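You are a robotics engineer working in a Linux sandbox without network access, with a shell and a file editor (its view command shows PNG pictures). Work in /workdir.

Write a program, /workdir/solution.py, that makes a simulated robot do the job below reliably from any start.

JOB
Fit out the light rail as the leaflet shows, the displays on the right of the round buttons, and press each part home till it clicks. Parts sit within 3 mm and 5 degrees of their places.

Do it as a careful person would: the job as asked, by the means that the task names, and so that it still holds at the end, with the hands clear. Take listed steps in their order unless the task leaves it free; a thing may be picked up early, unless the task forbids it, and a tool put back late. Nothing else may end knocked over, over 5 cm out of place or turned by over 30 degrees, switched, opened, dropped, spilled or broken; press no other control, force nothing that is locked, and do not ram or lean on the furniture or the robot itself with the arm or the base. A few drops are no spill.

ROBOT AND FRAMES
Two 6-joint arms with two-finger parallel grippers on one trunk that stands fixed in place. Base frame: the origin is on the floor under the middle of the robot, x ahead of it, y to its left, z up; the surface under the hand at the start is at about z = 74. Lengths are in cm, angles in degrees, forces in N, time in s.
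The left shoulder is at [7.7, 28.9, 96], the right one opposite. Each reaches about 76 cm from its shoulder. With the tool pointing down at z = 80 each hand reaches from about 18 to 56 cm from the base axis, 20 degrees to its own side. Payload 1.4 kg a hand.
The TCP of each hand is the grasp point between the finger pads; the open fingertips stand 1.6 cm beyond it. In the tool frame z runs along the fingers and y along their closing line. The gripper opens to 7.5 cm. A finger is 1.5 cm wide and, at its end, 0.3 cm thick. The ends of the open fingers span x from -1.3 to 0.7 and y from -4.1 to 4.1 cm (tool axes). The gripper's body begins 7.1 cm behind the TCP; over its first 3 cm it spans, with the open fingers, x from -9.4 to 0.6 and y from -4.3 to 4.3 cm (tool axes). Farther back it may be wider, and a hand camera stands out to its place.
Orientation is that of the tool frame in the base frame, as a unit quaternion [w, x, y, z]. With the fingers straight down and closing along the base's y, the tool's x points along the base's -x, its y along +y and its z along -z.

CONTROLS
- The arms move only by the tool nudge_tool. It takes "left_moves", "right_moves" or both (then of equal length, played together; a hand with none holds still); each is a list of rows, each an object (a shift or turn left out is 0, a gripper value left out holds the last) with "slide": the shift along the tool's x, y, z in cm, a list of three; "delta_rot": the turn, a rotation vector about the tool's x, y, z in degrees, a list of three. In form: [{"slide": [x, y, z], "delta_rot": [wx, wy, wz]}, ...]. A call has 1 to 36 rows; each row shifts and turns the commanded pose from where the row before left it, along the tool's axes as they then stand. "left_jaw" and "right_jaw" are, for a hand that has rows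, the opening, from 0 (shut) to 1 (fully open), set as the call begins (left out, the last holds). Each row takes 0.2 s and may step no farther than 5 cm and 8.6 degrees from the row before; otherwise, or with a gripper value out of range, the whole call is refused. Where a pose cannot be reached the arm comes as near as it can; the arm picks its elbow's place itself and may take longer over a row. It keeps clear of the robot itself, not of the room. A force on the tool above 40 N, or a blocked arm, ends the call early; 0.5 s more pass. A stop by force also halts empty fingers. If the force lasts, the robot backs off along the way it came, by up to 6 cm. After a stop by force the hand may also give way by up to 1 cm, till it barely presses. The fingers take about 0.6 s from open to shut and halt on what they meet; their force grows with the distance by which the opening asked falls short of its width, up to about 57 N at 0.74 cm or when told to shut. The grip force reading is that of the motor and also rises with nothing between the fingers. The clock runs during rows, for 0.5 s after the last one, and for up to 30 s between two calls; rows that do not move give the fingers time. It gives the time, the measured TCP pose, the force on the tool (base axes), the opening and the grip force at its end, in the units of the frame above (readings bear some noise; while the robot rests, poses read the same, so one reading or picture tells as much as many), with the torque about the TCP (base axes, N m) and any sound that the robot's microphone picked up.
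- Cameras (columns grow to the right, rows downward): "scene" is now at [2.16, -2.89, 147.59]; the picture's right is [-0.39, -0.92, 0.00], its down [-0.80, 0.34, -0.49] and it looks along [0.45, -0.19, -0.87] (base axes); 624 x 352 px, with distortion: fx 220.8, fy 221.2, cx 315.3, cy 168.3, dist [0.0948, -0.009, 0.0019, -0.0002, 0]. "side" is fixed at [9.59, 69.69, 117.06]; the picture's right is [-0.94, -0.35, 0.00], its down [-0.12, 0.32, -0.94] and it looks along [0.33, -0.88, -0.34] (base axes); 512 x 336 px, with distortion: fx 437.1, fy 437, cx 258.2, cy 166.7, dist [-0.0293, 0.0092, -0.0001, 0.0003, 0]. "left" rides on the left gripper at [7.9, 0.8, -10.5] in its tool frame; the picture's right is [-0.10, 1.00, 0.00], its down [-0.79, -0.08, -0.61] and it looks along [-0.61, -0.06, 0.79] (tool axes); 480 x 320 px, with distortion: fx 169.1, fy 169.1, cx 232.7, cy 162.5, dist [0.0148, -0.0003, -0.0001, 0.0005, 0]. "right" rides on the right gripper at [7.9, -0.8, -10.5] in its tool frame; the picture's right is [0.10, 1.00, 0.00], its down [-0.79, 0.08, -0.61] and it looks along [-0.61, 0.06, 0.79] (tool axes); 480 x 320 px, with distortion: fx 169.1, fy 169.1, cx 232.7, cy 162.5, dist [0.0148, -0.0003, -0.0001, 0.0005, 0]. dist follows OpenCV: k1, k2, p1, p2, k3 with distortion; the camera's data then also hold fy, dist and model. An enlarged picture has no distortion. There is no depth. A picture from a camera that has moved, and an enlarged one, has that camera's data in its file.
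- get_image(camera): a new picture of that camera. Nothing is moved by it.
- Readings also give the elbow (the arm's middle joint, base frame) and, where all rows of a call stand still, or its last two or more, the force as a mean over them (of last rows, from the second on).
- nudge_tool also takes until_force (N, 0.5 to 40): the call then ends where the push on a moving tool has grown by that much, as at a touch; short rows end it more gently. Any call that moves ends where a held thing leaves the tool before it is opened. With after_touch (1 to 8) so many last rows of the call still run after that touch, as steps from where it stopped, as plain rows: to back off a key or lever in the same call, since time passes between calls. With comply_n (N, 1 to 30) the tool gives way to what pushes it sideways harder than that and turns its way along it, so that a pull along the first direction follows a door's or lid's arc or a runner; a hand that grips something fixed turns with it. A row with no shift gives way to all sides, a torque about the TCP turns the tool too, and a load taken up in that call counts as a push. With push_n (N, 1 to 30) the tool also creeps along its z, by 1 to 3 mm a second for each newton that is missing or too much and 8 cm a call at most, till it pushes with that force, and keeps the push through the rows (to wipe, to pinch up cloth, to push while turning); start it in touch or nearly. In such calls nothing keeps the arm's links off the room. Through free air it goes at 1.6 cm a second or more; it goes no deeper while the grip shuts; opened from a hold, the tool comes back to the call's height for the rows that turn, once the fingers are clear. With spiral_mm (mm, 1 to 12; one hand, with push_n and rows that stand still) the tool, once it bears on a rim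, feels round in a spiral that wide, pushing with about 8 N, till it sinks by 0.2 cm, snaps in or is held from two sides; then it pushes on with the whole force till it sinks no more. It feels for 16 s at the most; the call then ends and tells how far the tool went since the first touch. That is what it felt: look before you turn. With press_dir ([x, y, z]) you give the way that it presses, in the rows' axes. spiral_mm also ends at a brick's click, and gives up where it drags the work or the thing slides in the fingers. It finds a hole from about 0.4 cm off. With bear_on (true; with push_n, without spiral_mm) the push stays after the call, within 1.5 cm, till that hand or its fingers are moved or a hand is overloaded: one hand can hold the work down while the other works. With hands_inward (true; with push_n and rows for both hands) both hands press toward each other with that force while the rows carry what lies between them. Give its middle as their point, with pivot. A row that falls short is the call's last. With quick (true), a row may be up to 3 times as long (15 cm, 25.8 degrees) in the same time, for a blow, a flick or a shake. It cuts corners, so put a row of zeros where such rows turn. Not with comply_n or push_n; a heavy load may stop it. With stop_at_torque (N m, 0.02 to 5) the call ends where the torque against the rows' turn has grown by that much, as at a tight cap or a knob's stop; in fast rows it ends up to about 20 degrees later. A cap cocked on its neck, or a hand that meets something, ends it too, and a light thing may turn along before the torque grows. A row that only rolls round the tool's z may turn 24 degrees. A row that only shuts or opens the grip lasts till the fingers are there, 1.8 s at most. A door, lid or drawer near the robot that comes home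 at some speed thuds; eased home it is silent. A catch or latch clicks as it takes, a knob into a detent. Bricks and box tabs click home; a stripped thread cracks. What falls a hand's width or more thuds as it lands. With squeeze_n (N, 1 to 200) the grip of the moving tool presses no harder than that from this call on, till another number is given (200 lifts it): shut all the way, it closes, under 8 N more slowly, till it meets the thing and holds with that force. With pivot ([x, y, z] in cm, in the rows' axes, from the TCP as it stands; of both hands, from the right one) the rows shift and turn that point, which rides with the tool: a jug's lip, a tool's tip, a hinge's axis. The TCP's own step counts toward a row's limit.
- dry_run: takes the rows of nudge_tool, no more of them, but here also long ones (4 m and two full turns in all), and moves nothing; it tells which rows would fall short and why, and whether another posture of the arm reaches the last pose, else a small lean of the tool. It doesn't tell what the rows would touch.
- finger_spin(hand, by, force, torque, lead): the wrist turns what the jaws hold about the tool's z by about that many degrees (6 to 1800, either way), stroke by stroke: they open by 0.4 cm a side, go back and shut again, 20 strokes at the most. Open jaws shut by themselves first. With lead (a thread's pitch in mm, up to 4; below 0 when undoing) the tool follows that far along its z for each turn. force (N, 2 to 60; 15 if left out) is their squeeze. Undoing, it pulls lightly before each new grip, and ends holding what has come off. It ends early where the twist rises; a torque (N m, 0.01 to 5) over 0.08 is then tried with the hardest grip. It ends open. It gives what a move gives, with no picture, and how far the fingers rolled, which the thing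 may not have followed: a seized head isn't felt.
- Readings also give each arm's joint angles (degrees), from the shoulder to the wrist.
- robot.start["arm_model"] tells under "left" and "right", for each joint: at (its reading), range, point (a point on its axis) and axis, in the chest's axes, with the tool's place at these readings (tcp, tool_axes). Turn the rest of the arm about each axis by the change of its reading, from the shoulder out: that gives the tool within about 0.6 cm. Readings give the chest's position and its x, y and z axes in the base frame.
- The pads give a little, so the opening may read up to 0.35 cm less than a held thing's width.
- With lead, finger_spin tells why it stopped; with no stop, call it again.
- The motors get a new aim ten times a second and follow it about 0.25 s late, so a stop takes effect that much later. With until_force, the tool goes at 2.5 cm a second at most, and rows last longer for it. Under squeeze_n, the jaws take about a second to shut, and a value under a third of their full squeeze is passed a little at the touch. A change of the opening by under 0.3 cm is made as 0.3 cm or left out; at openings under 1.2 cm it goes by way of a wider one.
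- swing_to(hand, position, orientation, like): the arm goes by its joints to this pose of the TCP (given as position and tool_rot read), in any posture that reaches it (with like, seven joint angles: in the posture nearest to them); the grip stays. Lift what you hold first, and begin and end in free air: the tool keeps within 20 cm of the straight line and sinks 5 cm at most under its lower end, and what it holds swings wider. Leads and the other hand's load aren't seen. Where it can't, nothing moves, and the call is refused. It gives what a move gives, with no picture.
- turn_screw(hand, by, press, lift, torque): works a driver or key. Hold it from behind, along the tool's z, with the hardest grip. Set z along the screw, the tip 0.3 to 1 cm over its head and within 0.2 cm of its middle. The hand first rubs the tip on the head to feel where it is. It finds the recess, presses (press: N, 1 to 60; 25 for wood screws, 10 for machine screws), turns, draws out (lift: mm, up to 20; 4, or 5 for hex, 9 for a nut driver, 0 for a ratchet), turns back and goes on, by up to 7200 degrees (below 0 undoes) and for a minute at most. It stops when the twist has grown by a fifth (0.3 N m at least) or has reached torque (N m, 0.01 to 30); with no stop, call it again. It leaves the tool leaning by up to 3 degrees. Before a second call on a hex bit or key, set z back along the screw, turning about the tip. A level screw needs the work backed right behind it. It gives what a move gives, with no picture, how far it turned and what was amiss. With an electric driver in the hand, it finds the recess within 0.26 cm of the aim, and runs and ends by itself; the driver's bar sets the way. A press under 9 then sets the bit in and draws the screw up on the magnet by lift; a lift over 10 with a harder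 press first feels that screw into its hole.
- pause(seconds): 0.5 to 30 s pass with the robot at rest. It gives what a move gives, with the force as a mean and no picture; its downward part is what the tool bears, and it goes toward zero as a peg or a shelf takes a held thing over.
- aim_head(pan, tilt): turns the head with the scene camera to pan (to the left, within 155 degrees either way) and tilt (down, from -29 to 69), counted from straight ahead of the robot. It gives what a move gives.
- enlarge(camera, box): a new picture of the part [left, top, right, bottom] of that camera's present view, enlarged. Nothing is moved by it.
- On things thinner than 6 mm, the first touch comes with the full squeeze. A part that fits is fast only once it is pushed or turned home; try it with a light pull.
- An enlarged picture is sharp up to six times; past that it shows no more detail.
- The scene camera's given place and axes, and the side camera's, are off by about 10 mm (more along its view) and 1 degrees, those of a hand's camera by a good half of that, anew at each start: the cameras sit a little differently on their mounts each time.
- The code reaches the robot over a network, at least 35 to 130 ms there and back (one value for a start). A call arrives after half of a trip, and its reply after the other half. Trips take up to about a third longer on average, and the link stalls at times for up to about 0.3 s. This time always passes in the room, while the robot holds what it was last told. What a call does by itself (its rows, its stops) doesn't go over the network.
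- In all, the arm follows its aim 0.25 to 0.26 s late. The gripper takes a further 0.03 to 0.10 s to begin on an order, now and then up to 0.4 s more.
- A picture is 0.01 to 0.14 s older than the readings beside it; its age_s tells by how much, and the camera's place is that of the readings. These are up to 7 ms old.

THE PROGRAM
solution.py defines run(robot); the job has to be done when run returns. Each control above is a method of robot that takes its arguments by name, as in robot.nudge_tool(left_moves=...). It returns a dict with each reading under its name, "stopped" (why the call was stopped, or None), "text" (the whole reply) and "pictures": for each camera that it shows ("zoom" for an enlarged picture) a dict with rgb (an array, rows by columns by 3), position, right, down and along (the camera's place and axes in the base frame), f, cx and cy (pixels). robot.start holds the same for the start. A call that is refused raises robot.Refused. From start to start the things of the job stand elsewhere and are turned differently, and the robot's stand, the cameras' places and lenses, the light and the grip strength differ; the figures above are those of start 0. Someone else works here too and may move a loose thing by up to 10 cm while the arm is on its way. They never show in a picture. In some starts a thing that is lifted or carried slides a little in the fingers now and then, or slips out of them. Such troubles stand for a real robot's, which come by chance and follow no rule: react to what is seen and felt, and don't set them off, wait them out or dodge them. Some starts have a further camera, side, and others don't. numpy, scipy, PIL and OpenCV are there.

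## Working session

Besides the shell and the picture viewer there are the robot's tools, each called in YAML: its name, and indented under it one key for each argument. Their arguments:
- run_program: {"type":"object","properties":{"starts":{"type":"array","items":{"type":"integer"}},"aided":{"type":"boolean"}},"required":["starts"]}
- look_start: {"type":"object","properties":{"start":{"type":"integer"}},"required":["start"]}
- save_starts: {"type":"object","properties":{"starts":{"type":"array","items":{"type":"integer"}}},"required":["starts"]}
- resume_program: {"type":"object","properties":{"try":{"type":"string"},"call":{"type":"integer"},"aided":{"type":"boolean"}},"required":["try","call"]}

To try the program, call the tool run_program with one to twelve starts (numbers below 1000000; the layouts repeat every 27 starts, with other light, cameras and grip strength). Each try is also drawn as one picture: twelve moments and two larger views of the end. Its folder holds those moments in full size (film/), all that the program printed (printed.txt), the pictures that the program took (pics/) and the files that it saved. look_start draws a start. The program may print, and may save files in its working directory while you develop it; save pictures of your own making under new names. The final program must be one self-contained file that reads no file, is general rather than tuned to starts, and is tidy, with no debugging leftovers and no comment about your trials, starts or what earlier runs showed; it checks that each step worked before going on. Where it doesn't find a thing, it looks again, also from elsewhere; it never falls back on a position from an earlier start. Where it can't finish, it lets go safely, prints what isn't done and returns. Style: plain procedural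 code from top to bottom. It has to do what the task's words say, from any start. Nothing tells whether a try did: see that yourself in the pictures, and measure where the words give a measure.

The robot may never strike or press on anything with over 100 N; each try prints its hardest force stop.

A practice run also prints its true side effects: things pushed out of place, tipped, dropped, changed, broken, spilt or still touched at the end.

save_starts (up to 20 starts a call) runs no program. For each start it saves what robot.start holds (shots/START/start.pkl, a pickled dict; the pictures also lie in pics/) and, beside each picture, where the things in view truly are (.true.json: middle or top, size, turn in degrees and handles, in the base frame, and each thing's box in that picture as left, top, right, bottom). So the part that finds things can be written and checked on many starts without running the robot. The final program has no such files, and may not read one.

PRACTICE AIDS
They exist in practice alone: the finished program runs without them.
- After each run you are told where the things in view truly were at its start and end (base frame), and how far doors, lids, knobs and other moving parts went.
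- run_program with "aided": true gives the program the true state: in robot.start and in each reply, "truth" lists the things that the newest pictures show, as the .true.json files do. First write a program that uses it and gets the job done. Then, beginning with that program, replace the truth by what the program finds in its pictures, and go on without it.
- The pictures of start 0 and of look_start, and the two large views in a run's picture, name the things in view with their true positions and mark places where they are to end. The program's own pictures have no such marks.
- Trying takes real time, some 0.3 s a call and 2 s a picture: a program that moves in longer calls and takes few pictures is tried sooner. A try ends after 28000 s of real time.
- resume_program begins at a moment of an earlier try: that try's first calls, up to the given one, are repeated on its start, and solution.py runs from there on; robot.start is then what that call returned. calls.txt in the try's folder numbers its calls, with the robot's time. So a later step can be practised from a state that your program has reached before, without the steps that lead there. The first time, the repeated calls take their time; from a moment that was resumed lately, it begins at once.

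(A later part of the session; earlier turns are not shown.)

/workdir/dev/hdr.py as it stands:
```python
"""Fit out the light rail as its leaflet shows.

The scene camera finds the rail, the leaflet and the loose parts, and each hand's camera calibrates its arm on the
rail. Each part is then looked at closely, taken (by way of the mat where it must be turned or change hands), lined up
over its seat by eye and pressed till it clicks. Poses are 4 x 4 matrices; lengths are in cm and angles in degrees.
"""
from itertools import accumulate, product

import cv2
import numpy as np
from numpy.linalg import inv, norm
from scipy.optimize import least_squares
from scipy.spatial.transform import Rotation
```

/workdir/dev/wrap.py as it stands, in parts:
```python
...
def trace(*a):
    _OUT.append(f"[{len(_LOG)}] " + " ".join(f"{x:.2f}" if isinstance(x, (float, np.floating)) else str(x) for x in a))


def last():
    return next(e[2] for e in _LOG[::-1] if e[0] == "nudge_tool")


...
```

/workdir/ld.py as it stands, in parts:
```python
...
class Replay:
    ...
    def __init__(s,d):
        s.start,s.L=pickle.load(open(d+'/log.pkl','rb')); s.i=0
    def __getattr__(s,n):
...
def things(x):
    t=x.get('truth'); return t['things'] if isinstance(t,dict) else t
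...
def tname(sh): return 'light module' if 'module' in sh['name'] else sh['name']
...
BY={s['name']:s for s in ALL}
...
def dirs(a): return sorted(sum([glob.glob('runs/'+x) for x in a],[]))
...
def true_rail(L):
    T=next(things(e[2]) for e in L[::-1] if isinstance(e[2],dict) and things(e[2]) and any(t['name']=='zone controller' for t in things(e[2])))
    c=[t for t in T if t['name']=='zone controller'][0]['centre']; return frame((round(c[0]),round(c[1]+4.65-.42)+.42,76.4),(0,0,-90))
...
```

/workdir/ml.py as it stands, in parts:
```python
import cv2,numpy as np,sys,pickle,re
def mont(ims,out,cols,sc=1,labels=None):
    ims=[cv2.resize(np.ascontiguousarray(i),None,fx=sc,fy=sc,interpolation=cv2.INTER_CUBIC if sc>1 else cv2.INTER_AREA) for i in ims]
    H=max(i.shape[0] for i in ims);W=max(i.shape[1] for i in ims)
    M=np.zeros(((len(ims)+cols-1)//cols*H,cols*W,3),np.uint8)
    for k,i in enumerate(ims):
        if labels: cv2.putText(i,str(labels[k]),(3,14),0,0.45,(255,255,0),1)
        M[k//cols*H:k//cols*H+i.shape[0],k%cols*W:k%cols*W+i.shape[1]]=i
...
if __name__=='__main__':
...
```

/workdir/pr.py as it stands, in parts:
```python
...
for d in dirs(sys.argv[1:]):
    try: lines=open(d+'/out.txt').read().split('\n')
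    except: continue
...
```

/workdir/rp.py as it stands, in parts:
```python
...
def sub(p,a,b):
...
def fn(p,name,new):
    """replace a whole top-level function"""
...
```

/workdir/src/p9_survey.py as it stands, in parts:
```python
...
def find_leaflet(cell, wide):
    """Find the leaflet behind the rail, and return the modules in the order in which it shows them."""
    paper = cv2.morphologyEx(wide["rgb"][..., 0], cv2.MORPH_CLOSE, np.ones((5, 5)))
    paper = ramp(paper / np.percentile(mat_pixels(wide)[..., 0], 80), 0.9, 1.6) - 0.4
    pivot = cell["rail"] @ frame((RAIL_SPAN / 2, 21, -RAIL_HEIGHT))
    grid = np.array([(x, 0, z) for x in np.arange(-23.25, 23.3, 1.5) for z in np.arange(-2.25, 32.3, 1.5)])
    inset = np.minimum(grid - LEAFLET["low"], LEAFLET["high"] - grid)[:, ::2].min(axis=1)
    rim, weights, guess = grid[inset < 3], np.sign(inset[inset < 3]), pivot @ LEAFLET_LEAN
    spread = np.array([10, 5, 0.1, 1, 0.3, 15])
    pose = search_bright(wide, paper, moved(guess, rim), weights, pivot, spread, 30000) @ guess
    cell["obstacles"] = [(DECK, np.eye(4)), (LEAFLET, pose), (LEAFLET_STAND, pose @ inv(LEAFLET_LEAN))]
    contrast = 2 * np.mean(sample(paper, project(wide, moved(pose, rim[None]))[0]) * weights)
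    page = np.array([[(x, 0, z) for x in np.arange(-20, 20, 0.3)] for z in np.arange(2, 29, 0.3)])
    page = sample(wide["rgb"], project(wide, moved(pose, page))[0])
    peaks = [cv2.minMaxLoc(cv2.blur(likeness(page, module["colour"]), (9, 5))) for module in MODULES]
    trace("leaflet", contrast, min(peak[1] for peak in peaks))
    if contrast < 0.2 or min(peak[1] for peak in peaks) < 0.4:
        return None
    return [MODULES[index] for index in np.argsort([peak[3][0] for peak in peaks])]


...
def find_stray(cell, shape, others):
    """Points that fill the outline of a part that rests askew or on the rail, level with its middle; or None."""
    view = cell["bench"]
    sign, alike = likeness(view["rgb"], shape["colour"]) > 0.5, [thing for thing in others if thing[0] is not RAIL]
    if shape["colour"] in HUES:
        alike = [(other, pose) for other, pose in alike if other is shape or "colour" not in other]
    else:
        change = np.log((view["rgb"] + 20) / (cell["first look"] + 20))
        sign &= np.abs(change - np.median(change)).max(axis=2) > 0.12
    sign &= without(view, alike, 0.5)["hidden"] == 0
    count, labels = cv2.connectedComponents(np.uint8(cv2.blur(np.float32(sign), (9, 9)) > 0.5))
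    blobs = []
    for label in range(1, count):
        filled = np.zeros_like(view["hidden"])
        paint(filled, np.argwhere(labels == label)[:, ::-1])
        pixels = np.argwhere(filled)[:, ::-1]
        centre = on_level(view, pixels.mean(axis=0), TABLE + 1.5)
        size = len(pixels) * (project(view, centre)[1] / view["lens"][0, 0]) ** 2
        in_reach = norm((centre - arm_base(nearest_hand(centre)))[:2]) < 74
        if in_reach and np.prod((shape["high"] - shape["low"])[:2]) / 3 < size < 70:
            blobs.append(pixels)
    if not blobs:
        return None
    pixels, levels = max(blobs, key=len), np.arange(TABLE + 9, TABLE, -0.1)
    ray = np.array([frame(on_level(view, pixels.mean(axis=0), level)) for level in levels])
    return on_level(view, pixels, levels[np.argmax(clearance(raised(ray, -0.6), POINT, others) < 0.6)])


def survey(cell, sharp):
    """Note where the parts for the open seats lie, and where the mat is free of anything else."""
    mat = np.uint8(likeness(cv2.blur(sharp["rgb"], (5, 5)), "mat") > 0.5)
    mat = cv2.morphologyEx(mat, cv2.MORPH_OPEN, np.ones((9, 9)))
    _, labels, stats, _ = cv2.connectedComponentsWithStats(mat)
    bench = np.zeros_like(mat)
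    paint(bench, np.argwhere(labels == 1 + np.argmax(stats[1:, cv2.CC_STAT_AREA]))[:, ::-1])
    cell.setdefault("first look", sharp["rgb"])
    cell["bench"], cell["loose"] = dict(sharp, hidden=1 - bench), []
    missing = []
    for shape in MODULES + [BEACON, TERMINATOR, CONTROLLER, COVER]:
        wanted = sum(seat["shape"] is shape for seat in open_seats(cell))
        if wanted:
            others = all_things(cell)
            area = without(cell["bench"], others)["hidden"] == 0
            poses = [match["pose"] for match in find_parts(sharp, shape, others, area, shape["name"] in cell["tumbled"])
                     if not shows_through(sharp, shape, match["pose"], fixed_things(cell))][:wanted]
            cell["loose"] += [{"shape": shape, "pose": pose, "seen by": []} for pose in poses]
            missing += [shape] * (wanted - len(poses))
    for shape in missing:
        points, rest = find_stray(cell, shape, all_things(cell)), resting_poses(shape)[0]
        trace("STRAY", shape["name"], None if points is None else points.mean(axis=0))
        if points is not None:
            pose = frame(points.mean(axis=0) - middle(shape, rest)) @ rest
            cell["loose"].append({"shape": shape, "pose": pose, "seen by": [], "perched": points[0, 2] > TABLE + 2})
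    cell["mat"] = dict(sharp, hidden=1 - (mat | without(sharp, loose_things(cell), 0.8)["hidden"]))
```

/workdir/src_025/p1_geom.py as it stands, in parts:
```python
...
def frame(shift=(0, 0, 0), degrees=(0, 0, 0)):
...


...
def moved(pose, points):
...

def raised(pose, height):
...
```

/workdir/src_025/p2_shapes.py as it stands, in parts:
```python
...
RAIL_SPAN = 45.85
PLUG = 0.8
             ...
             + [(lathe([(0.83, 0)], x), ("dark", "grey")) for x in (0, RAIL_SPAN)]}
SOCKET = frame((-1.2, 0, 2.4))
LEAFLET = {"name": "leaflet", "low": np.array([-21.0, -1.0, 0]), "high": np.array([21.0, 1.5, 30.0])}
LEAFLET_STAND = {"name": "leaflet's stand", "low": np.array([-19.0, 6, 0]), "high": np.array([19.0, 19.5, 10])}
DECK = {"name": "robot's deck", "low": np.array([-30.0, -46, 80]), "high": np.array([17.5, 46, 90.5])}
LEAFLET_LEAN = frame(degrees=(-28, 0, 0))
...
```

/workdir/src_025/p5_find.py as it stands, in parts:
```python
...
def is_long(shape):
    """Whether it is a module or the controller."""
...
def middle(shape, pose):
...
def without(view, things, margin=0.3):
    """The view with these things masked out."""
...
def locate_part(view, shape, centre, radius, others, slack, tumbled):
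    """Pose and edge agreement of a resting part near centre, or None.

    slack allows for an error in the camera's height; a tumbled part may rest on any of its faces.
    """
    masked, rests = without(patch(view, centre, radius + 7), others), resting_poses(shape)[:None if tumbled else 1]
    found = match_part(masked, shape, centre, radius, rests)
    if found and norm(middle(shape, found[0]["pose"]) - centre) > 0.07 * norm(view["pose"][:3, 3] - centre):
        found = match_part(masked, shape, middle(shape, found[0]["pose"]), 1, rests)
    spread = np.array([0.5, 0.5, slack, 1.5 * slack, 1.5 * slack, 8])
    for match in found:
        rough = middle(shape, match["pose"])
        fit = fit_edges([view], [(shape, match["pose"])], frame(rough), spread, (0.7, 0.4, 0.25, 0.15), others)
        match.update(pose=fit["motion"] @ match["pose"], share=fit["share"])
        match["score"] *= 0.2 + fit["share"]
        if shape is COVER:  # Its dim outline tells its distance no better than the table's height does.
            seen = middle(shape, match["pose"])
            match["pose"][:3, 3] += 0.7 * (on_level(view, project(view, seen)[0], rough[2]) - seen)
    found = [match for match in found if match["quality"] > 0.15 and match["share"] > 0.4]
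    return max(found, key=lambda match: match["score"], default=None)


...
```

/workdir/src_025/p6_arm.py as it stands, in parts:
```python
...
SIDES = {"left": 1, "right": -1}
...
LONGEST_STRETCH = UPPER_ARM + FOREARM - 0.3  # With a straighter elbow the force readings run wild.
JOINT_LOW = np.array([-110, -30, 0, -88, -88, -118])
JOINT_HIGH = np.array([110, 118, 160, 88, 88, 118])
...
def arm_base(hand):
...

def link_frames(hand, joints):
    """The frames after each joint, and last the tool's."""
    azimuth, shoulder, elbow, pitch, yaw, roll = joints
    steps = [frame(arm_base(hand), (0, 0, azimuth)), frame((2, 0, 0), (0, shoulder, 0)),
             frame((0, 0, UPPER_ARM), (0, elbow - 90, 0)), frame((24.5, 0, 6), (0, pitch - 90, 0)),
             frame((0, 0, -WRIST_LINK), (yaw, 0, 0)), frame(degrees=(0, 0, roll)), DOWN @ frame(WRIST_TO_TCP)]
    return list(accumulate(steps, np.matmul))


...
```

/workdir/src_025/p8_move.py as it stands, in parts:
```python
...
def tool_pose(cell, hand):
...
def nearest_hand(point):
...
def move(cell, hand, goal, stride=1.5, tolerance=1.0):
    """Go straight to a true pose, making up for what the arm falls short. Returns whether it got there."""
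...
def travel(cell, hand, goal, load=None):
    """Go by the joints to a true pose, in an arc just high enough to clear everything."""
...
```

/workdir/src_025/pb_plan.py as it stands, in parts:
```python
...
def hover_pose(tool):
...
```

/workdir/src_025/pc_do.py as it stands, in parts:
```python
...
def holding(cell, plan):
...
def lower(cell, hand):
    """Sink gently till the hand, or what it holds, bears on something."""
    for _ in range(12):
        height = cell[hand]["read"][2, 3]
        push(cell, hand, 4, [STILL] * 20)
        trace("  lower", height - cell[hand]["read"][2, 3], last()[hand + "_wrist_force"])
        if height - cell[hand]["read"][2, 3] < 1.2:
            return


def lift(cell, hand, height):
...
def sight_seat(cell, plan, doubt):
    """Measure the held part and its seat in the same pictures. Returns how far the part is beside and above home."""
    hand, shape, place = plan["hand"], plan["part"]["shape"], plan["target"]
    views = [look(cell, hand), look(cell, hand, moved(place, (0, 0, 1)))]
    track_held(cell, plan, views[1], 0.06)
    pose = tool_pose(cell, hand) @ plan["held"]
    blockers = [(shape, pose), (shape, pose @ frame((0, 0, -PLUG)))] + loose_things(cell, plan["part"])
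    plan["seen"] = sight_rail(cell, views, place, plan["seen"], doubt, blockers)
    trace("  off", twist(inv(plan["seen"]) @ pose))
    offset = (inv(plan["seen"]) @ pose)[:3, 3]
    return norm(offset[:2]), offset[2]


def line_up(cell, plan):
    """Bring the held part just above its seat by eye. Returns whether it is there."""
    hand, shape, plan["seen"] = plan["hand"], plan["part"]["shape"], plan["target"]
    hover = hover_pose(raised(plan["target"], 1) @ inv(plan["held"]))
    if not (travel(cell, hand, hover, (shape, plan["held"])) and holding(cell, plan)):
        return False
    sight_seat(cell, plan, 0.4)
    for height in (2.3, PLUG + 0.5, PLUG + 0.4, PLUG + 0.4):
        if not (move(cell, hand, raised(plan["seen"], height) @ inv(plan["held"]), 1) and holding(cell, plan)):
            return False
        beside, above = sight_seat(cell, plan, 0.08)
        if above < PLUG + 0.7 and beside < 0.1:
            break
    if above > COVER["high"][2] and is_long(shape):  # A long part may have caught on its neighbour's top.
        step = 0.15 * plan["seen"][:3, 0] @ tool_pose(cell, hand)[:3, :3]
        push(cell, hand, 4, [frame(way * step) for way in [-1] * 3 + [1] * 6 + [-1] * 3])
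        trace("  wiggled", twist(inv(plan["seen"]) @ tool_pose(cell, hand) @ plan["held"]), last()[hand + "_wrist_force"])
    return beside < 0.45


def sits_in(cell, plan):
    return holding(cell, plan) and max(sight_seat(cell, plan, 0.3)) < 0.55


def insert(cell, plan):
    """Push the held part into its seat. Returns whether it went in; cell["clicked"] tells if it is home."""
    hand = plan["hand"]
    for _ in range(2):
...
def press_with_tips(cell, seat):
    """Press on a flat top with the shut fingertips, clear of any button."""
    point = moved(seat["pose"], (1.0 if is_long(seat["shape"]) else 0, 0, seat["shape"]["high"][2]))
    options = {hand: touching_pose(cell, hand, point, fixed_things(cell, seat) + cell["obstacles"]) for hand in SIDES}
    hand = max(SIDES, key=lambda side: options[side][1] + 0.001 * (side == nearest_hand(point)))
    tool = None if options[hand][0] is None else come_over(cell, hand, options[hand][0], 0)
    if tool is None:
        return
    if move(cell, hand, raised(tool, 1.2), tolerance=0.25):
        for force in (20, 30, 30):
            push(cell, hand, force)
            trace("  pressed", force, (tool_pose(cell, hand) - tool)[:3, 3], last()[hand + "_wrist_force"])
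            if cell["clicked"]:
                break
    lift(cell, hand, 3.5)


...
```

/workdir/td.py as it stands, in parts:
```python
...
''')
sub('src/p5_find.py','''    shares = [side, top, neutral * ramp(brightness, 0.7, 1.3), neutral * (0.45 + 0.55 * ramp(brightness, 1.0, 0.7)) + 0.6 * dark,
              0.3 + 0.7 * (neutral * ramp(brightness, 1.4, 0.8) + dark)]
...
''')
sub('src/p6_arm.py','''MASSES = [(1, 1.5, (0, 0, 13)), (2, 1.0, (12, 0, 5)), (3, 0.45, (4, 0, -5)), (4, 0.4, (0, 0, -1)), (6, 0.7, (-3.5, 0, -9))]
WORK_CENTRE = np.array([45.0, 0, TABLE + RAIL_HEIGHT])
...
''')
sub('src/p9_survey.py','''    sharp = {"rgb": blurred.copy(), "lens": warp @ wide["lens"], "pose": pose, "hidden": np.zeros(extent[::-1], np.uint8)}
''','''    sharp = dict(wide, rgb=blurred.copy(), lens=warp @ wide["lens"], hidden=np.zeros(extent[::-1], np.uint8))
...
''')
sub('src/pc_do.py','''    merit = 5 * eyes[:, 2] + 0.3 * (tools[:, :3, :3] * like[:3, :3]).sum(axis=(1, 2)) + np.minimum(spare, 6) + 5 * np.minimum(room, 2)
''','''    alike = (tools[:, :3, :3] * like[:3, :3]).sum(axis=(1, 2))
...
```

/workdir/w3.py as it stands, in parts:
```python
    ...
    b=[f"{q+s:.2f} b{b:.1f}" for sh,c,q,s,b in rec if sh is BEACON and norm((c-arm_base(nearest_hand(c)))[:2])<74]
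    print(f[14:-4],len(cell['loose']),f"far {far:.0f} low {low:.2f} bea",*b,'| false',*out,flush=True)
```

```bash
cd /workdir && cat > w5.py <<'E'
from ld import *
import re
num=lambda s:[float(x) for x in re.findall(r'-?\d+\.\d*',s.split(']',1)[1])]
for d in dirs(sys.argv[1:]):
    T=open(d+'/out.txt').read().split('\n'); L=None
    for j,l in enumerate(T):
        m=re.match(r'\[(\d+)\] (.*) (left|right) \S+ (True|False) \[\S+, (\S+)\]',l)
        if m: name,hand,tilt=m.group(2),m.group(3),m.group(5)
        if ' pushed ' in l and ('module' in name or 'contr' in name):
            nxt=next(x for x in T[j+1:] if re.search('DONE|LOST| pushed | down ',x))
            if 'DONE' in nxt: continue
            L=L or pickle.load(open(d+'/log.pkl','rb'))[1]; R=true_rail(L)
            seat=moved(R,({'b':11.15,'r':21.05,'y':30.95,'g':40.88,'z':4.7}[name[0]],0,0.8 if name[0]=='z' else 0.5))
            k=j-1
            while not(' off ' in T[k] and num(T[k])[2]>4): k-=1
            print(d[5:],name,hand,tilt)
            for x in T[k+1:j+4]:
                if re.search(' off |wiggled|pushed|spiral',x):
                    i=int(x[1:x.index(']')]); t=[t for t in things(L[i-1][2]) or [] if t['name']==tname(BY[name])]
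                    t=min(t,key=lambda t:norm(t['centre']-seat)) if t else None
                    print('   ',x.split()[0],x.split()[1],num(x)[:3],'true',None if t is None else (((t['centre']-seat)@R[:3,:3]).round(1).tolist(),t['tilt'],t['yaw']))
E
OMP_NUM_THREADS=1 python w5.py '025_*' | sed 's/, / /g'
```

```text
025_start136 blue module left 0
    [650] off [-0.17 -0.1 2.71] true ([-0.2 -0.1 2.7] 1 -90.0)
    [653] off [-0.15 -0.09 2.22] true ([-0.2 -0.1 2.3] 2 -90.0)
    [656] off [-0.29 -0.07 1.63] true ([-0.2 -0.1 1.6] 15 -90.0)
    [659] off [-0.16 -0.02 0.97] true ([-0.2 0.0 1.2] 22 -90.0)
    [660] pushed [-0.14 0.02 0.98] true ([-0.2 0.0 1.2] 21 -90.0)
    [661] spiral [0.43 -0.11 1.1] true ([-0.0 0.0 1.2] 21 -90.0)
025_start136 blue module left 0
    [671] off [-0.21 0.08 2.46] true ([-0.3 0.1 2.4] 0 -90.0)
    [674] off [-0.09 0.12 1.79] true ([-0.3 0.1 1.9] 9 -90.0)
    [677] off [0.24 -0.03 0.75] true ([-0.0 0.0 0.9] 12 -90.0)
    [680] off [0.23 -0.02 0.79] true ([-0.0 0.0 0.9] 11 -90.0)
    [681] pushed [0.26 -0.06 0.6] true ([-0.0 0.0 0.9] 11 -90.0)
025_start137 blue module left -15
    [324] off [0.07 0.05 2.7] true ([0.1 -0.0 2.5] 0 -90.0)
    [327] off [0.14 0.02 1.58] true ([0.2 -0.0 1.4] 0 -90.0)
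    [330] off [0.13 0.01 1.56] true ([0.2 -0.0 1.4] 1 -90.0)
    [333] off [0.12 0.01 1.59] true ([0.2 -0.0 1.4] 1 -90.0)
    [334] wiggled [0.05 0.03 1.79] true ([0.2 -0.0 1.4] 0 -90.0)
    [335] pushed [0.09 -0.05 1.6] true ([0.2 -0.0 1.4] 1 -90.0)
    [336] spiral [0.14 -0.27 1.49] true ([0.3 -0.1 1.2] 3 -89.0)
025_start140 blue module right -20
    [281] off [0.17 0.05 2.31] true ([0.3 0.1 2.4] 1 -89.0)
    [284] off [0.17 -0.1 1.31] true ([0.3 -0.1 1.4] 0 -90.0)
    [287] off [0.11 -0.03 1.33] true ([0.2 -0.1 1.4] 1 -90.0)
    [290] off [0.11 -0.02 1.31] true ([0.2 -0.0 1.4] 1 -90.0)
    [291] pushed [0.13 0.01 0.86] true ([0.2 -0.0 1.1] 5 -91.0)
    [292] spiral [0.02 0.08 0.49] true ([0.1 -0.0 0.7] 12 -91.0)
025_start141 zone controller left -10
    [514] off [0.02 -0.03 2.39] true ([0.0 -0.0 2.3] 0 -90.0)
    [517] off [0.14 0.02 1.82] true ([0.2 -0.0 1.8] 1 -90.0)
    [520] off [0.13 0.02 1.8] true ([0.2 -0.0 1.7] 2 -90.0)
    [523] off [0.15 0.04 1.78] true ([0.2 -0.0 1.7] 2 -90.0)
    [524] wiggled [0.13 0.17 2.16] true ([0.2 0.1 1.8] 1 -90.0)
    [525] pushed [0.12 0.1 1.98] true ([0.2 0.1 1.7] 2 -90.0)
    [526] spiral [-0.12 0.17 2.04] true ([0.2 -0.0 1.7] 3 -89.0)
025_start145 red module left -15
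    [348] off [-0.02 -0.22 2.13] true ([-0.0 -0.2 2.0] 1 -90.0)
    [351] off [0.18 0.07 1.57] true ([0.2 -0.0 1.5] 1 -90.0)
    [354] off [0.18 0.05 1.5] true ([0.2 -0.0 1.4] 1 -90.0)
    [357] off [0.17 0.03 1.5] true ([0.2 -0.0 1.4] 1 -90.0)
    [358] wiggled [0.1 0.06 1.7] true ([0.3 -0.0 1.5] 1 -90.0)
    [359] pushed [0.14 -0.03 1.43] true ([0.3 -0.0 1.4] 1 -89.0)
    [360] spiral [0.13 -0.05 0.94] true ([0.3 -0.0 0.7] 13 -89.0)
025_start145 green module right 0
    [541] off [-0.18 -0.09 2.4] true ([-0.2 -0.1 2.2] 1 -90.0)
    [544] off [-0.14 0.09 1.54] true ([-0.2 0.1 1.4] 1 -89.0)
    [547] off [-0.15 0.09 1.52] true ([-0.2 0.1 1.4] 1 -89.0)
    [550] off [-0.14 0.09 1.51] true ([-0.2 0.1 1.3] 1 -90.0)
    [551] wiggled [-0.23 0.06 1.61] true ([-0.2 -0.0 1.3] 2 -90.0)
    [552] pushed [-0.14 0.01 1.47] true ([-0.2 -0.0 1.3] 2 -90.0)
    [553] spiral [0.36 -0.22 1.14] true ([0.1 -0.3 0.8] 1 -90.0)
025_start146 zone controller left 0
    [566] off [0.19 -0.08 2.36] true ([0.2 -0.1 2.3] 1 -90.0)
    [569] off [0.15 -0.03 1.88] true ([0.2 -0.0 1.8] 1 -90.0)
    [572] off [0.15 -0.01 1.84] true ([0.1 -0.0 1.7] 1 -90.0)
    [575] off [0.15 0.01 1.82] true ([0.1 -0.0 1.7] 1 -90.0)
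    [576] wiggled [0.15 0.18 2.22] true ([0.1 -0.0 1.7] 2 -90.0)
    [577] pushed [0.13 0.17 2.04] true ([0.1 0.1 1.7] 2 -90.0)
    [578] spiral [-0.39 0.12 1.01] true ([-0.3 0.0 0.5] 9 -89.0)
025_start148 red module right 0
    [638] off [0.21 -0.09 2.29] true ([0.2 -0.1 2.4] 0 -90.0)
    [641] off [0.16 0.0 1.37] true ([0.2 -0.0 1.4] 1 -90.0)
    [644] off [0.14 0.04 1.36] true ([0.2 -0.0 1.4] 1 -90.0)
    [647] off [0.15 0.04 1.33] true ([0.2 -0.0 1.3] 1 -90.0)
    [648] pushed [0.31 0.05 1.09] true ([0.2 -0.0 1.3] 2 -90.0)
    [649] spiral [0.35 0.02 0.65] true ([0.3 -0.1 0.8] 13 -90.0)
025_start148 red module right 0
    [659] off [0.08 -0.03 2.56] true ([0.3 -0.1 2.7] 9 -90.0)
    [662] off [0.08 0.01 1.32] true ([0.3 -0.0 1.4] 9 -90.0)
    [663] pushed [0.09 -0.0 0.58] true ([0.3 -0.0 0.9] 10 -90.0)
    [664] spiral [-0.05 -0.12 0.52] true ([0.3 -0.0 0.7] 13 -90.0)
```

```bash
cd /workdir && python - <<'E'
from rp import *
p='src/pc_do.py'
sub(p,'''Returns how far the part is beside and above home."""''','''Returns how far the part is from home."""''')
sub(p,'''    offset = (inv(plan["seen"]) @ pose)[:3, 3]
    return norm(offset[:2]), offset[2]
''','''    return (inv(plan["seen"]) @ pose)[:3, 3]
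''')
fn(p,'line_up','''
def line_up(cell, plan):
    """Bring the held part just above its seat by eye. Returns whether it is there."""
    hand, shape, plan["seen"] = plan["hand"], plan["part"]["shape"], plan["target"]
    hover, lead = hover_pose(raised(plan["target"], 1) @ inv(plan["held"])), 0
    if not (travel(cell, hand, hover, (shape, plan["held"])) and holding(cell, plan)):
        return False
    sight_seat(cell, plan, 0.4)
    for height in (3.2, 2.1, 1.25, 1.2) if is_long(shape) else (2.3, 1.3, 1.2, 1.2):
        for _ in range(3):
            tool = raised(plan["seen"] @ frame((lead, 0, 0)), height) @ inv(plan["held"])
            if not (move(cell, hand, tool, 1) and holding(cell, plan)):
                return False
            along, across, above = sight_seat(cell, plan, 0.08)
            catches_on_neighbour = is_long(shape) and abs(along) > 0.1 and 1.25 < above < 2.7
            if not catches_on_neighbour:
                break
            lead -= 0.7 * along
            trace("  lead", lead)
            lift(cell, hand, 0.8)
        if above < PLUG + 0.7 and np.hypot(along, across) < 0.1:
            break
    return np.hypot(along, across) < 0.45
''')
fn(p,'sits_in','''
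def sits_in(cell, plan):
    if not holding(cell, plan):
        return False
    along, across, above = sight_seat(cell, plan, 0.3)
    return max(np.hypot(along, across), above) < 0.55
''')
sub(p,'''        for force in (20, 30, 30):''','''        for force in (20, 30):''')
sub(p,'''last()[hand + "_wrist_force"])
            if cell["clicked"]:
                break
    lift(cell, hand, 3.5)''','''last()[hand + "_wrist_force"])
            wedged = tool_pose(cell, hand)[2, 3] > tool[2, 3] + 0.35
            if cell["clicked"] or wedged:
                break
    lift(cell, hand, 3.5)''')
# reach and feet
sub('src/p2_shapes.py','''SOCKET = frame''','''RAIL_FOOT = {"name": "rail's tabs", "low": np.array([-4.2, -1.6, -2.4]), "high": np.array([RAIL_SPAN + 4.2, 1.6, -2])}
SOCKET = frame''')
sub('src/p2_shapes.py','''DECK = {''','''LEAFLET_FOOT = {"name": "leaflet's base sheet", "low": np.array([-22.0, 0, 0]), "high": np.array([22.0, 24, 0])}
DECK = {''')
sub('src/p6_arm.py','''def link_frames''','''def in_reach(point):
    return any(norm((point - arm_base(hand))[:2]) < REACH for hand in SIDES)


def link_frames''')
sub('src/p6_arm.py','''JOINT_LOW = ''','''REACH = 76
JOINT_LOW = ''')
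sub('src/p5_find.py','''    found = [match for match in found if match["quality"] > 0.15 and match["share"] > 0.4]
''','''    found = [match for match in found
             if match["quality"] > 0.15 and match["share"] > 0.4 and in_reach(middle(shape, match["pose"]))]
''')
s='src/p9_survey.py'
sub(s,'''        in_reach = norm((centre - arm_base(nearest_hand(centre)))[:2]) < 74
        if in_reach and''','''        if in_reach(centre) and''')
sub(s,'''    contrast = 2 *''','''    cell["feet"] = [(RAIL_FOOT, cell["rail"]), (LEAFLET_FOOT, pose @ inv(LEAFLET_LEAN))]
    contrast = 2 *''')
sub(s,'''without(cell["bench"], others)["hidden"] == 0''','''without(cell["bench"], others + cell["feet"])["hidden"] == 0''')
E
grep -n "def new_cell" -A16 src/*.py | cut -d- -f3-; sed -i 's/far {far:.0f}/far {far:.1f}/' w3.py
export OMP_NUM_THREADS=1; (python w3.py 0 > /tmp/a0 2>&1 & python w3.py 1 > /tmp/a1 2>&1; wait); cat /tmp/a0 /tmp/a1 | wc -l;  cat /tmp/a0 /tmp/a1 | grep -v "^start[0-9]* 11 far [56].*false$" | cut -c1-170
```

```text
src/pa_cal.py:88:def new_cell(robot):
    cell = {"robot": robot, "scene error": np.eye(4), "rail": None, "obstacles": [], "loose": [], "seats": [],
            "tumbled": set(), "clicked": False, "upset": False}
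    for hand in SIDES:
        cell[hand] = {"gains": np.ones(3, np.float32), "errors": ERROR_MEANS, "sightings": [], "loaded": False}
    note(cell, robot.start)
    for hand in SIDES:
        mount = inv(cell[hand]["read"]) @ camera_pose(robot.start["pictures"][hand])
        cell[hand]["mount"] = cell[hand]["mount as read"] = mount
    return cell


52
start3 11 far 71.5 low 1.33 bea 1.54 b1.6 | false
start34 11 far 72.5 low 1.16 bea 1.52 b1.7 | false
start7 11 far 74.3 low 1.12 bea 1.57 b1.6 | false
start38 11 far 70.6 low 1.17 bea 1.71 b1.5 | false
start57 11 far 70.3 low 1.27 bea 1.56 b1.6 | false
```

```bash
cd /workdir && python - <<'E'
from rp import *
fn('src/p6_arm.py','in_reach','''
def in_reach(point, slack=0):
    return any(norm((point - arm_base(hand))[:2]) < REACH + slack for hand in SIDES)
''')
sub('src/p6_arm.py','REACH = 76','REACH = 74')
sub('src/p5_find.py','in_reach(middle(shape, match["pose"]))]','in_reach(middle(shape, match["pose"]), 5)]')
sub('src/pa_cal.py','''"obstacles": [], "loose": [], "seats": [],
            "tumbled"''','''"obstacles": [], "feet": [], "loose": [],
            "seats": [], "tumbled"''')
E
./mk.sh && cp -r src src_026 && ./fin.sh /tmp/final.py && awk 'length>120' /tmp/final.py
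```

```text
(no output)
```

run_program:
  starts: [136,140,141,145,146,148,142,138,149,150,151,152]
  aided: true

```text
start 136: the program ran to its end; ended at 1120 s after 707 calls; force stops 0; side effects: none; picture: runs/026_start136/film.png
truly, at the start (base frame, cm): end terminator middle [54.5, 23.7, 75.0], turned -35.0 degrees; zone controller middle [41.4, 14.6, 75.6], turned 58.0 degrees; light module middle [59.3, -14.9, 75.3], turned -81.0 degrees; blank cover middle [58.1, -24.9, 75.1], turned -113.0 degrees; light module middle [51.1, 38.7, 75.3], turned 25.0 degrees; blank cover middle [54.3, -0.3, 75.1], turned 97.0 degrees; light module middle [41.3, -34.0, 75.3], turned -75.0 degrees; blank cover middle [57.6, -33.8, 75.1], turned 9.0 degrees; light module middle [29.9, 8.6, 75.3], turned -22.0 degrees; end terminator middle [55.9, 50.4, 75.0], turned -88.0 degrees; beacon middle [54.5, 5.8, 75.5], turned -10.0 degrees
truly, at the end (base frame, cm): end terminator middle [48.0, -15.4, 77.1], turned -130.0 degrees; zone controller middle [48.0, 25.8, 77.2], turned -90.0 degrees; light module middle [48.0, 19.3, 76.9], turned -91.0 degrees; blank cover middle [48.0, 4.4, 76.7], turned -89.0 degrees; light module middle [48.0, 9.4, 76.9], turned -91.0 degrees; blank cover middle [48.0, -5.5, 76.7], turned 90.0 degrees; light module middle [48.0, -0.5, 76.9], turned -90.0 degrees; blank cover middle [48.0, 14.4, 76.7], turned 90.0 degrees; light module middle [48.0, -10.5, 76.9], turned -90.0 degrees; end terminator middle [48.0, 30.4, 77.1], turned 119.0 degrees; beacon middle [48.0, 27.0, 80.3], turned 115.0 degrees
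Done: every part has clicked home on the rail.

start 140: the program ran to its end; ended at 862 s after 613 calls; force stops 0; side effects: none; picture: runs/026_start140/film.png
truly, at the start (base frame, cm): end terminator middle [56.1, 36.9, 75.0], turned -52.0 degrees; zone controller middle [61.2, -23.8, 75.6], turned 105.0 degrees; light module middle [52.4, -37.6, 75.3], turned 155.0 degrees; blank cover middle [70.7, -36.3, 75.1], turned 21.0 degrees; light module middle [60.8, 15.4, 75.3], turned 113.0 degrees; blank cover middle [61.3, -10.7, 75.1], turned -134.0 degrees; light module middle [51.7, -52.1, 75.3], turned 23.0 degrees; blank cover middle [25.4, -27.8, 75.1], turned -92.0 degrees; light module middle [39.5, 17.7, 75.3], turned 47.0 degrees; end terminator middle [43.5, -0.5, 75.0], turned 146.0 degrees; beacon middle [48.3, 23.5, 75.5], turned 89.0 degrees
truly, at the end (base frame, cm): end terminator middle [48.0, 15.4, 77.1], turned -145.0 degrees; zone controller middle [48.0, 10.8, 77.2], turned -90.0 degrees; light module middle [48.0, 4.3, 76.9], turned -90.0 degrees; blank cover middle [48.0, -20.5, 76.7], turned -89.0 degrees; light module middle [48.0, -5.6, 76.9], turned -90.0 degrees; blank cover middle [48.0, -0.7, 76.7], turned -90.0 degrees; light module middle [48.0, -15.5, 76.9], turned -90.0 degrees; blank cover middle [48.0, -10.6, 76.7], turned 89.0 degrees; light module middle [48.0, -25.5, 76.9], turned -89.0 degrees; end terminator middle [48.0, -30.4, 77.1], turned -116.0 degrees; beacon middle [48.0, 12.0, 80.3], turned 75.0 degrees
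Done: every part has clicked home on the rail.

start 141: the program ran to its end; ended at 1068 s after 664 calls; force stops 0; side effects: none; picture: runs/026_start141/film.png
truly, at the start (base frame, cm): end terminator middle [41.5, 8.5, 75.0], turned 3.0 degrees; zone controller middle [56.4, -4.5, 75.6], turned 115.0 degrees; light module middle [58.7, -51.1, 75.3], turned 88.0 degrees; blank cover middle [35.2, -56.2, 75.1], turned -72.0 degrees; light module middle [29.9, 10.6, 75.3], turned -13.0 degrees; blank cover middle [57.1, -36.1, 75.1], turned 180.0 degrees; light module middle [36.6, -15.9, 75.3], turned 105.0 degrees; blank cover middle [56.7, -25.7, 75.1], turned -148.0 degrees; light module middle [69.7, 14.5, 75.3], turned -71.0 degrees; end terminator middle [54.3, 2.1, 75.0], turned -13.0 degrees; beacon middle [53.8, -12.5, 75.5], turned -58.0 degrees
truly, at the end (base frame, cm): end terminator middle [48.0, -40.4, 77.1], turned -112.0 degrees; zone controller middle [48.0, 0.7, 77.2], turned -90.0 degrees; light module middle [48.0, -5.7, 76.9], turned -90.0 degrees; blank cover middle [48.0, -10.7, 76.7], turned 91.0 degrees; light module middle [48.0, -15.6, 76.9], turned -90.0 degrees; blank cover middle [48.0, -30.5, 76.7], turned 89.0 degrees; light module middle [48.0, -25.5, 76.9], turned -90.0 degrees; blank cover middle [48.0, -20.6, 76.7], turned -89.0 degrees; light module middle [48.0, -35.5, 76.9], turned -91.0 degrees; end terminator middle [48.0, 5.4, 77.1], turned 152.0 degrees; beacon middle [48.0, 1.9, 80.3], turned 103.0 degrees
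Done: every part has clicked home on the rail.

start 145: the program ran to its end; ended at 1086 s after 653 calls; force stops 0; side effects: none; picture: runs/026_start145/film.png
truly, at the start (base frame, cm): end terminator middle [30.8, 4.6, 75.0], turned -82.0 degrees; zone controller middle [28.8, 13.3, 75.6], turned -40.0 degrees; light module middle [50.6, -36.3, 75.3], turned -159.0 degrees; blank cover middle [67.8, -33.9, 75.1], turned 159.0 degrees; light module middle [44.4, 35.9, 75.3], turned 78.0 degrees; blank cover middle [61.7, -8.8, 75.1], turned 140.0 degrees; light module middle [54.3, -23.1, 75.3], turned -25.0 degrees; blank cover middle [37.7, 6.3, 75.1], turned -151.0 degrees; light module middle [58.8, 40.8, 75.3], turned 35.0 degrees; end terminator middle [55.3, 20.9, 75.0], turned -53.0 degrees; beacon middle [59.8, 12.5, 75.5], turned -57.0 degrees
truly, at the end (base frame, cm): end terminator middle [48.0, -25.4, 77.1], turned -116.0 degrees; zone controller middle [48.0, 15.8, 77.2], turned -90.0 degrees; light module middle [48.0, 9.3, 76.9], turned -90.0 degrees; blank cover middle [48.0, -15.5, 76.7], turned -91.0 degrees; light module middle [48.0, -0.6, 76.9], turned -90.0 degrees; blank cover middle [48.0, -5.6, 76.7], turned 90.0 degrees; light module middle [48.0, -10.5, 76.9], turned -90.0 degrees; blank cover middle [48.0, 4.3, 76.7], turned -91.0 degrees; light module middle [48.0, -20.5, 76.9], turned -90.0 degrees; end terminator middle [48.0, 20.4, 77.1], turned 40.0 degrees; beacon middle [48.0, 17.0, 80.3], turned 61.0 degrees
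Done: every part has clicked home on the rail.

start 146: the program ran to its end; ended at 1129 s after 704 calls; force stops 0; side effects: none; picture: runs/026_start146/film.png
truly, at the start (base frame, cm): end terminator middle [49.7, 32.8, 75.0], turned -6.0 degrees; zone controller middle [55.0, 3.9, 75.6], turned -121.0 degrees; light module middle [43.4, -36.6, 75.3], turned -129.0 degrees; blank cover middle [54.6, -23.0, 75.1], turned -101.0 degrees; light module middle [36.1, 45.4, 75.3], turned 94.0 degrees; blank cover middle [74.7, -28.6, 75.1], turned 113.0 degrees; light module middle [61.3, -45.8, 75.3], turned 133.0 degrees; blank cover middle [42.0, 14.7, 75.1], turned 154.0 degrees; light module middle [32.1, 17.3, 75.3], turned -26.0 degrees; end terminator middle [51.0, 23.7, 75.0], turned -10.0 degrees; beacon middle [67.8, 34.8, 75.5], turned 109.0 degrees
truly, at the end (base frame, cm): end terminator middle [48.0, 20.4, 77.1], turned 87.0 degrees; zone controller middle [48.0, 15.8, 77.2], turned -90.0 degrees; light module middle [48.0, 9.3, 76.9], turned -90.0 degrees; blank cover middle [48.0, -5.6, 76.7], turned -90.0 degrees; light module middle [48.0, -0.6, 76.9], turned -90.0 degrees; blank cover middle [48.0, -15.5, 76.7], turned -91.0 degrees; light module middle [48.0, -10.5, 76.9], turned -91.0 degrees; blank cover middle [48.0, 4.3, 76.7], turned -90.0 degrees; light module middle [48.0, -20.5, 76.9], turned -90.0 degrees; end terminator middle [48.0, -25.4, 77.1], turned -126.0 degrees; beacon middle [48.0, 17.0, 80.3], turned 128.0 degrees
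Done: every part has clicked home on the rail.

start 148: the program ran to its end; ended at 2533 s after 1406 calls; force stops 0; side effects: none; picture: runs/026_start148/film.png
truly, at the start (base frame, cm): end terminator middle [51.8, 29.8, 75.0], turned -112.0 degrees; zone controller middle [53.9, -34.4, 75.6], turned -43.0 degrees; light module middle [49.6, -45.3, 75.3], turned 90.0 degrees; blank cover middle [40.9, -38.4, 75.1], turned 169.0 degrees; light module middle [70.0, 7.3, 75.3], turned 90.0 degrees; blank cover middle [33.9, -37.6, 75.1], turned -154.0 degrees; light module middle [37.0, -21.5, 75.3], turned 154.0 degrees; blank cover middle [54.3, -17.7, 75.1], turned -162.0 degrees; light module middle [42.1, -4.5, 75.3], turned -121.0 degrees; end terminator middle [59.3, 8.0, 75.0], turned -38.0 degrees; beacon middle [43.3, 18.7, 75.5], turned 34.0 degrees
truly, at the end (base frame, cm): end terminator middle [48.0, -35.4, 77.1], turned -109.0 degrees; zone controller middle [48.0, 5.8, 77.2], turned -89.0 degrees; light module middle [48.0, -0.7, 76.9], turned -90.0 degrees; blank cover middle [48.0, -5.7, 76.7], turned -90.0 degrees; light module middle [48.0, -10.6, 76.9], turned -90.0 degrees; blank cover middle [48.0, -15.6, 76.7], turned -90.0 degrees; light module middle [48.0, -20.5, 76.9], turned -90.0 degrees; blank cover middle [48.0, -25.5, 76.7], turned -90.0 degrees; light module middle [48.0, -30.5, 76.9], turned -90.0 degrees; end terminator middle [48.0, 10.4, 77.1], turned 3.0 degrees; beacon middle [48.0, 7.0, 80.3], turned 113.0 degrees
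Done: every part has clicked home on the rail.

start 142: the program ran to its end; ended at 1145 s after 764 calls; force stops 0; side effects: none; picture: runs/026_start142/film.png
truly, at the start (base frame, cm): end terminator middle [49.3, -13.8, 75.0], turned 108.0 degrees; zone controller middle [78.3, 20.0, 75.6], turned -124.0 degrees; light module middle [50.6, -54.9, 75.3], turned -38.0 degrees; blank cover middle [64.9, -19.4, 75.1], turned 8.0 degrees; light module middle [51.2, 35.5, 75.3], turned -96.0 degrees; blank cover middle [45.4, -30.1, 75.1], turned 45.0 degrees; light module middle [44.2, -21.6, 75.3], turned -69.0 degrees; blank cover middle [49.4, -37.4, 75.1], turned -158.0 degrees; light module middle [64.0, -8.0, 75.3], turned 104.0 degrees; end terminator middle [64.7, 10.4, 75.0], turned -89.0 degrees; beacon middle [46.7, 9.7, 75.5], turned -23.0 degrees
truly, at the end (base frame, cm): end terminator middle [53.0, 15.4, 77.1], turned -56.0 degrees; zone controller middle [53.0, 10.8, 77.2], turned -90.0 degrees; light module middle [53.0, 4.3, 76.9], turned -90.0 degrees; blank cover middle [53.0, -20.5, 76.7], turned 90.0 degrees; light module middle [53.0, -5.6, 76.9], turned -90.0 degrees; blank cover middle [53.0, -0.7, 76.7], turned 90.0 degrees; light module middle [53.0, -15.5, 76.9], turned -90.0 degrees; blank cover middle [53.0, -10.6, 76.7], turned -89.0 degrees; light module middle [53.0, -25.5, 76.9], turned -90.0 degrees; end terminator middle [53.0, -30.4, 77.1], turned -111.0 degrees; beacon middle [53.0, 12.0, 80.3], turned 120.0 degrees
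Done: every part has clicked home on the rail.

start 138: the program ran to its end; ended at 1009 s after 618 calls; force stops 0; side effects: none; picture: runs/026_start138/film.png
truly, at the start (base frame, cm): end terminator middle [39.6, 21.8, 75.0], turned 124.0 degrees; zone controller middle [33.6, 13.0, 75.6], turned 62.0 degrees; light module middle [62.8, -46.4, 75.3], turned -16.0 degrees; blank cover middle [29.4, -22.5, 75.1], turned 58.0 degrees; light module middle [60.3, 8.9, 75.3], turned 80.0 degrees; blank cover middle [73.9, -44.7, 75.1], turned -5.0 degrees; light module middle [31.9, -13.0, 75.3], turned -155.0 degrees; blank cover middle [50.3, -9.1, 75.1], turned -157.0 degrees; light module middle [46.9, 16.3, 75.3], turned -70.0 degrees; end terminator middle [47.1, 7.2, 75.0], turned 78.0 degrees; beacon middle [53.6, 18.1, 75.5], turned 112.0 degrees
truly, at the end (base frame, cm): end terminator middle [43.0, -40.4, 77.1], turned -119.0 degrees; zone controller middle [43.0, 0.8, 77.2], turned -90.0 degrees; light module middle [43.0, -5.7, 76.9], turned -90.0 degrees; blank cover middle [43.0, -20.6, 76.7], turned -89.0 degrees; light module middle [43.0, -15.6, 76.9], turned -90.0 degrees; blank cover middle [43.0, -30.5, 76.7], turned 91.0 degrees; light module middle [43.0, -25.5, 76.9], turned -90.0 degrees; blank cover middle [43.0, -10.7, 76.7], turned 90.0 degrees; light module middle [43.0, -35.5, 76.9], turned -91.0 degrees; end terminator middle [43.0, 5.4, 77.1], turned -142.0 degrees; beacon middle [43.0, 2.0, 80.3], turned 69.0 degrees
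Done: every part has clicked home on the rail.

start 149: the program ran to its end; ended at 994 s after 640 calls; force stops 0; side effects: none; picture: runs/026_start149/film.png
truly, at the start (base frame, cm): end terminator middle [35.0, 8.6, 75.0], turned 38.0 degrees; zone controller middle [58.2, 9.9, 75.6], turned -46.0 degrees; light module middle [35.9, -32.1, 75.3], turned 160.0 degrees; blank cover middle [42.8, -44.5, 75.1], turned -108.0 degrees; light module middle [56.1, 25.7, 75.3], turned 112.0 degrees; blank cover middle [56.2, -47.2, 75.1], turned 52.0 degrees; light module middle [54.0, -25.4, 75.3], turned 12.0 degrees; blank cover middle [43.1, 3.7, 75.1], turned -15.0 degrees; light module middle [37.3, -15.7, 75.3], turned 156.0 degrees; end terminator middle [37.7, -6.9, 75.0], turned 35.0 degrees; beacon middle [63.9, 19.5, 75.5], turned 155.0 degrees
truly, at the end (base frame, cm): end terminator middle [48.0, 10.4, 77.1], turned -4.0 degrees; zone controller middle [48.0, 5.8, 77.2], turned -90.0 degrees; light module middle [48.0, -0.7, 76.9], turned -90.0 degrees; blank cover middle [48.0, -5.7, 76.7], turned 90.0 degrees; light module middle [48.0, -10.6, 76.9], turned -90.0 degrees; blank cover middle [48.0, -15.6, 76.7], turned 90.0 degrees; light module middle [48.0, -20.5, 76.9], turned -90.0 degrees; blank cover middle [48.0, -25.5, 76.7], turned -90.0 degrees; light module middle [48.0, -30.5, 76.9], turned -90.0 degrees; end terminator middle [48.0, -35.4, 77.1], turned -129.0 degrees; beacon middle [48.0, 7.0, 80.3], turned 85.0 degrees
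Done: every part has clicked home on the rail.

start 150: the program ran to its end; ended at 996 s after 646 calls; force stops 0; side effects: none; picture: runs/026_start150/film.png
truly, at the start (base frame, cm): end terminator middle [50.1, 21.4, 75.0], turned 41.0 degrees; zone controller middle [35.4, -20.4, 75.6], turned -78.0 degrees; light module middle [49.4, -50.8, 75.3], turned 40.0 degrees; blank cover middle [65.8, -48.1, 75.1], turned 6.0 degrees; light module middle [37.4, 26.3, 75.3], turned 162.0 degrees; blank cover middle [60.8, -29.2, 75.1], turned 48.0 degrees; light module middle [34.2, -40.1, 75.3], turned -34.0 degrees; blank cover middle [52.6, -18.5, 75.1], turned -156.0 degrees; light module middle [51.1, 8.7, 75.3], turned -123.0 degrees; end terminator middle [34.5, 6.9, 75.0], turned 36.0 degrees; beacon middle [37.6, -9.3, 75.5], turned -24.0 degrees; leaflet middle [77.4, -22.7, 87.3], turned -90.0 degrees
truly, at the end (base frame, cm): end terminator middle [43.0, 5.4, 77.1], turned 104.0 degrees; zone controller middle [43.0, 0.8, 77.2], turned -89.0 degrees; light module middle [43.0, -5.7, 76.9], turned -89.0 degrees; blank cover middle [43.0, -30.5, 76.7], turned -90.0 degrees; light module middle [43.0, -15.6, 76.9], turned -90.0 degrees; blank cover middle [43.0, -20.6, 76.7], turned 90.0 degrees; light module middle [43.0, -25.5, 76.9], turned -90.0 degrees; blank cover middle [43.0, -10.7, 76.7], turned 90.0 degrees; light module middle [43.0, -35.5, 76.9], turned -90.0 degrees; end terminator middle [43.0, -40.4, 77.1], turned -135.0 degrees; beacon middle [43.0, 2.0, 80.3], turned 176.0 degrees
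Done: every part has clicked home on the rail.

start 151: the program ran to its end; ended at 1059 s after 668 calls; force stops 0; side effects: none; picture: runs/026_start151/film.png
truly, at the start (base frame, cm): end terminator middle [53.2, 27.7, 75.0], turned 112.0 degrees; zone controller middle [54.8, -34.8, 75.6], turned 147.0 degrees; light module middle [38.1, -30.1, 75.3], turned 19.0 degrees; blank cover middle [37.6, -48.5, 75.1], turned 87.0 degrees; light module middle [41.2, 25.8, 75.3], turned 119.0 degrees; blank cover middle [35.1, -40.4, 75.1], turned 162.0 degrees; light module middle [54.4, 1.2, 75.3], turned 135.0 degrees; blank cover middle [41.7, -10.0, 75.1], turned -64.0 degrees; light module middle [33.5, -3.1, 75.3], turned -38.0 degrees; end terminator middle [55.4, -6.4, 75.0], turned 92.0 degrees; beacon middle [54.9, -16.1, 75.5], turned 169.0 degrees
truly, at the end (base frame, cm): end terminator middle [48.0, -35.4, 77.1], turned -127.0 degrees; zone controller middle [48.0, 5.8, 77.2], turned -90.0 degrees; light module middle [48.0, -0.7, 76.9], turned -90.0 degrees; blank cover middle [48.0, -5.7, 76.7], turned -90.0 degrees; light module middle [48.0, -10.6, 76.9], turned -90.0 degrees; blank cover middle [48.0, -15.6, 76.7], turned -90.0 degrees; light module middle [48.0, -20.5, 76.9], turned -90.0 degrees; blank cover middle [48.0, -25.5, 76.7], turned -91.0 degrees; light module middle [48.0, -30.5, 76.9], turned -91.0 degrees; end terminator middle [48.0, 10.4, 77.1], turned -115.0 degrees; beacon middle [48.0, 7.0, 80.3], turned 165.0 degrees
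Done: every part has clicked home on the rail.

start 152: the program ran to its end; ended at 999 s after 667 calls; force stops 0; side effects: none; picture: runs/026_start152/film.png
truly, at the start (base frame, cm): end terminator middle [53.9, 27.5, 75.0], turned -9.0 degrees; zone controller middle [64.5, -5.3, 75.6], turned 143.0 degrees; light module middle [63.3, -15.3, 75.3], turned -171.0 degrees; blank cover middle [56.8, -41.7, 75.1], turned 72.0 degrees; light module middle [37.5, 8.9, 75.3], turned 106.0 degrees; blank cover middle [48.4, -21.5, 75.1], turned 7.0 degrees; light module middle [44.1, -10.1, 75.3], turned 91.0 degrees; blank cover middle [67.1, -27.1, 75.1], turned 43.0 degrees; light module middle [73.9, 28.2, 75.3], turned -110.0 degrees; end terminator middle [69.1, 2.8, 75.0], turned -144.0 degrees; beacon middle [46.3, 7.2, 75.5], turned 30.0 degrees
truly, at the end (base frame, cm): end terminator middle [53.0, -35.4, 77.1], turned -147.0 degrees; zone controller middle [53.0, 5.8, 77.2], turned -90.0 degrees; light module middle [53.0, -0.7, 76.9], turned -91.0 degrees; blank cover middle [53.0, -5.7, 76.7], turned 90.0 degrees; light module middle [53.0, -10.6, 76.9], turned -90.0 degrees; blank cover middle [53.0, -25.5, 76.7], turned -90.0 degrees; light module middle [53.0, -20.5, 76.9], turned -90.0 degrees; blank cover middle [53.0, -15.6, 76.7], turned -91.0 degrees; light module middle [53.0, -30.5, 76.9], turned -90.0 degrees; end terminator middle [53.0, 10.4, 77.1], turned 49.0 degrees; beacon middle [53.0, 7.0, 80.3], turned -159.0 degrees
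Done: every part has clicked home on the rail.
```

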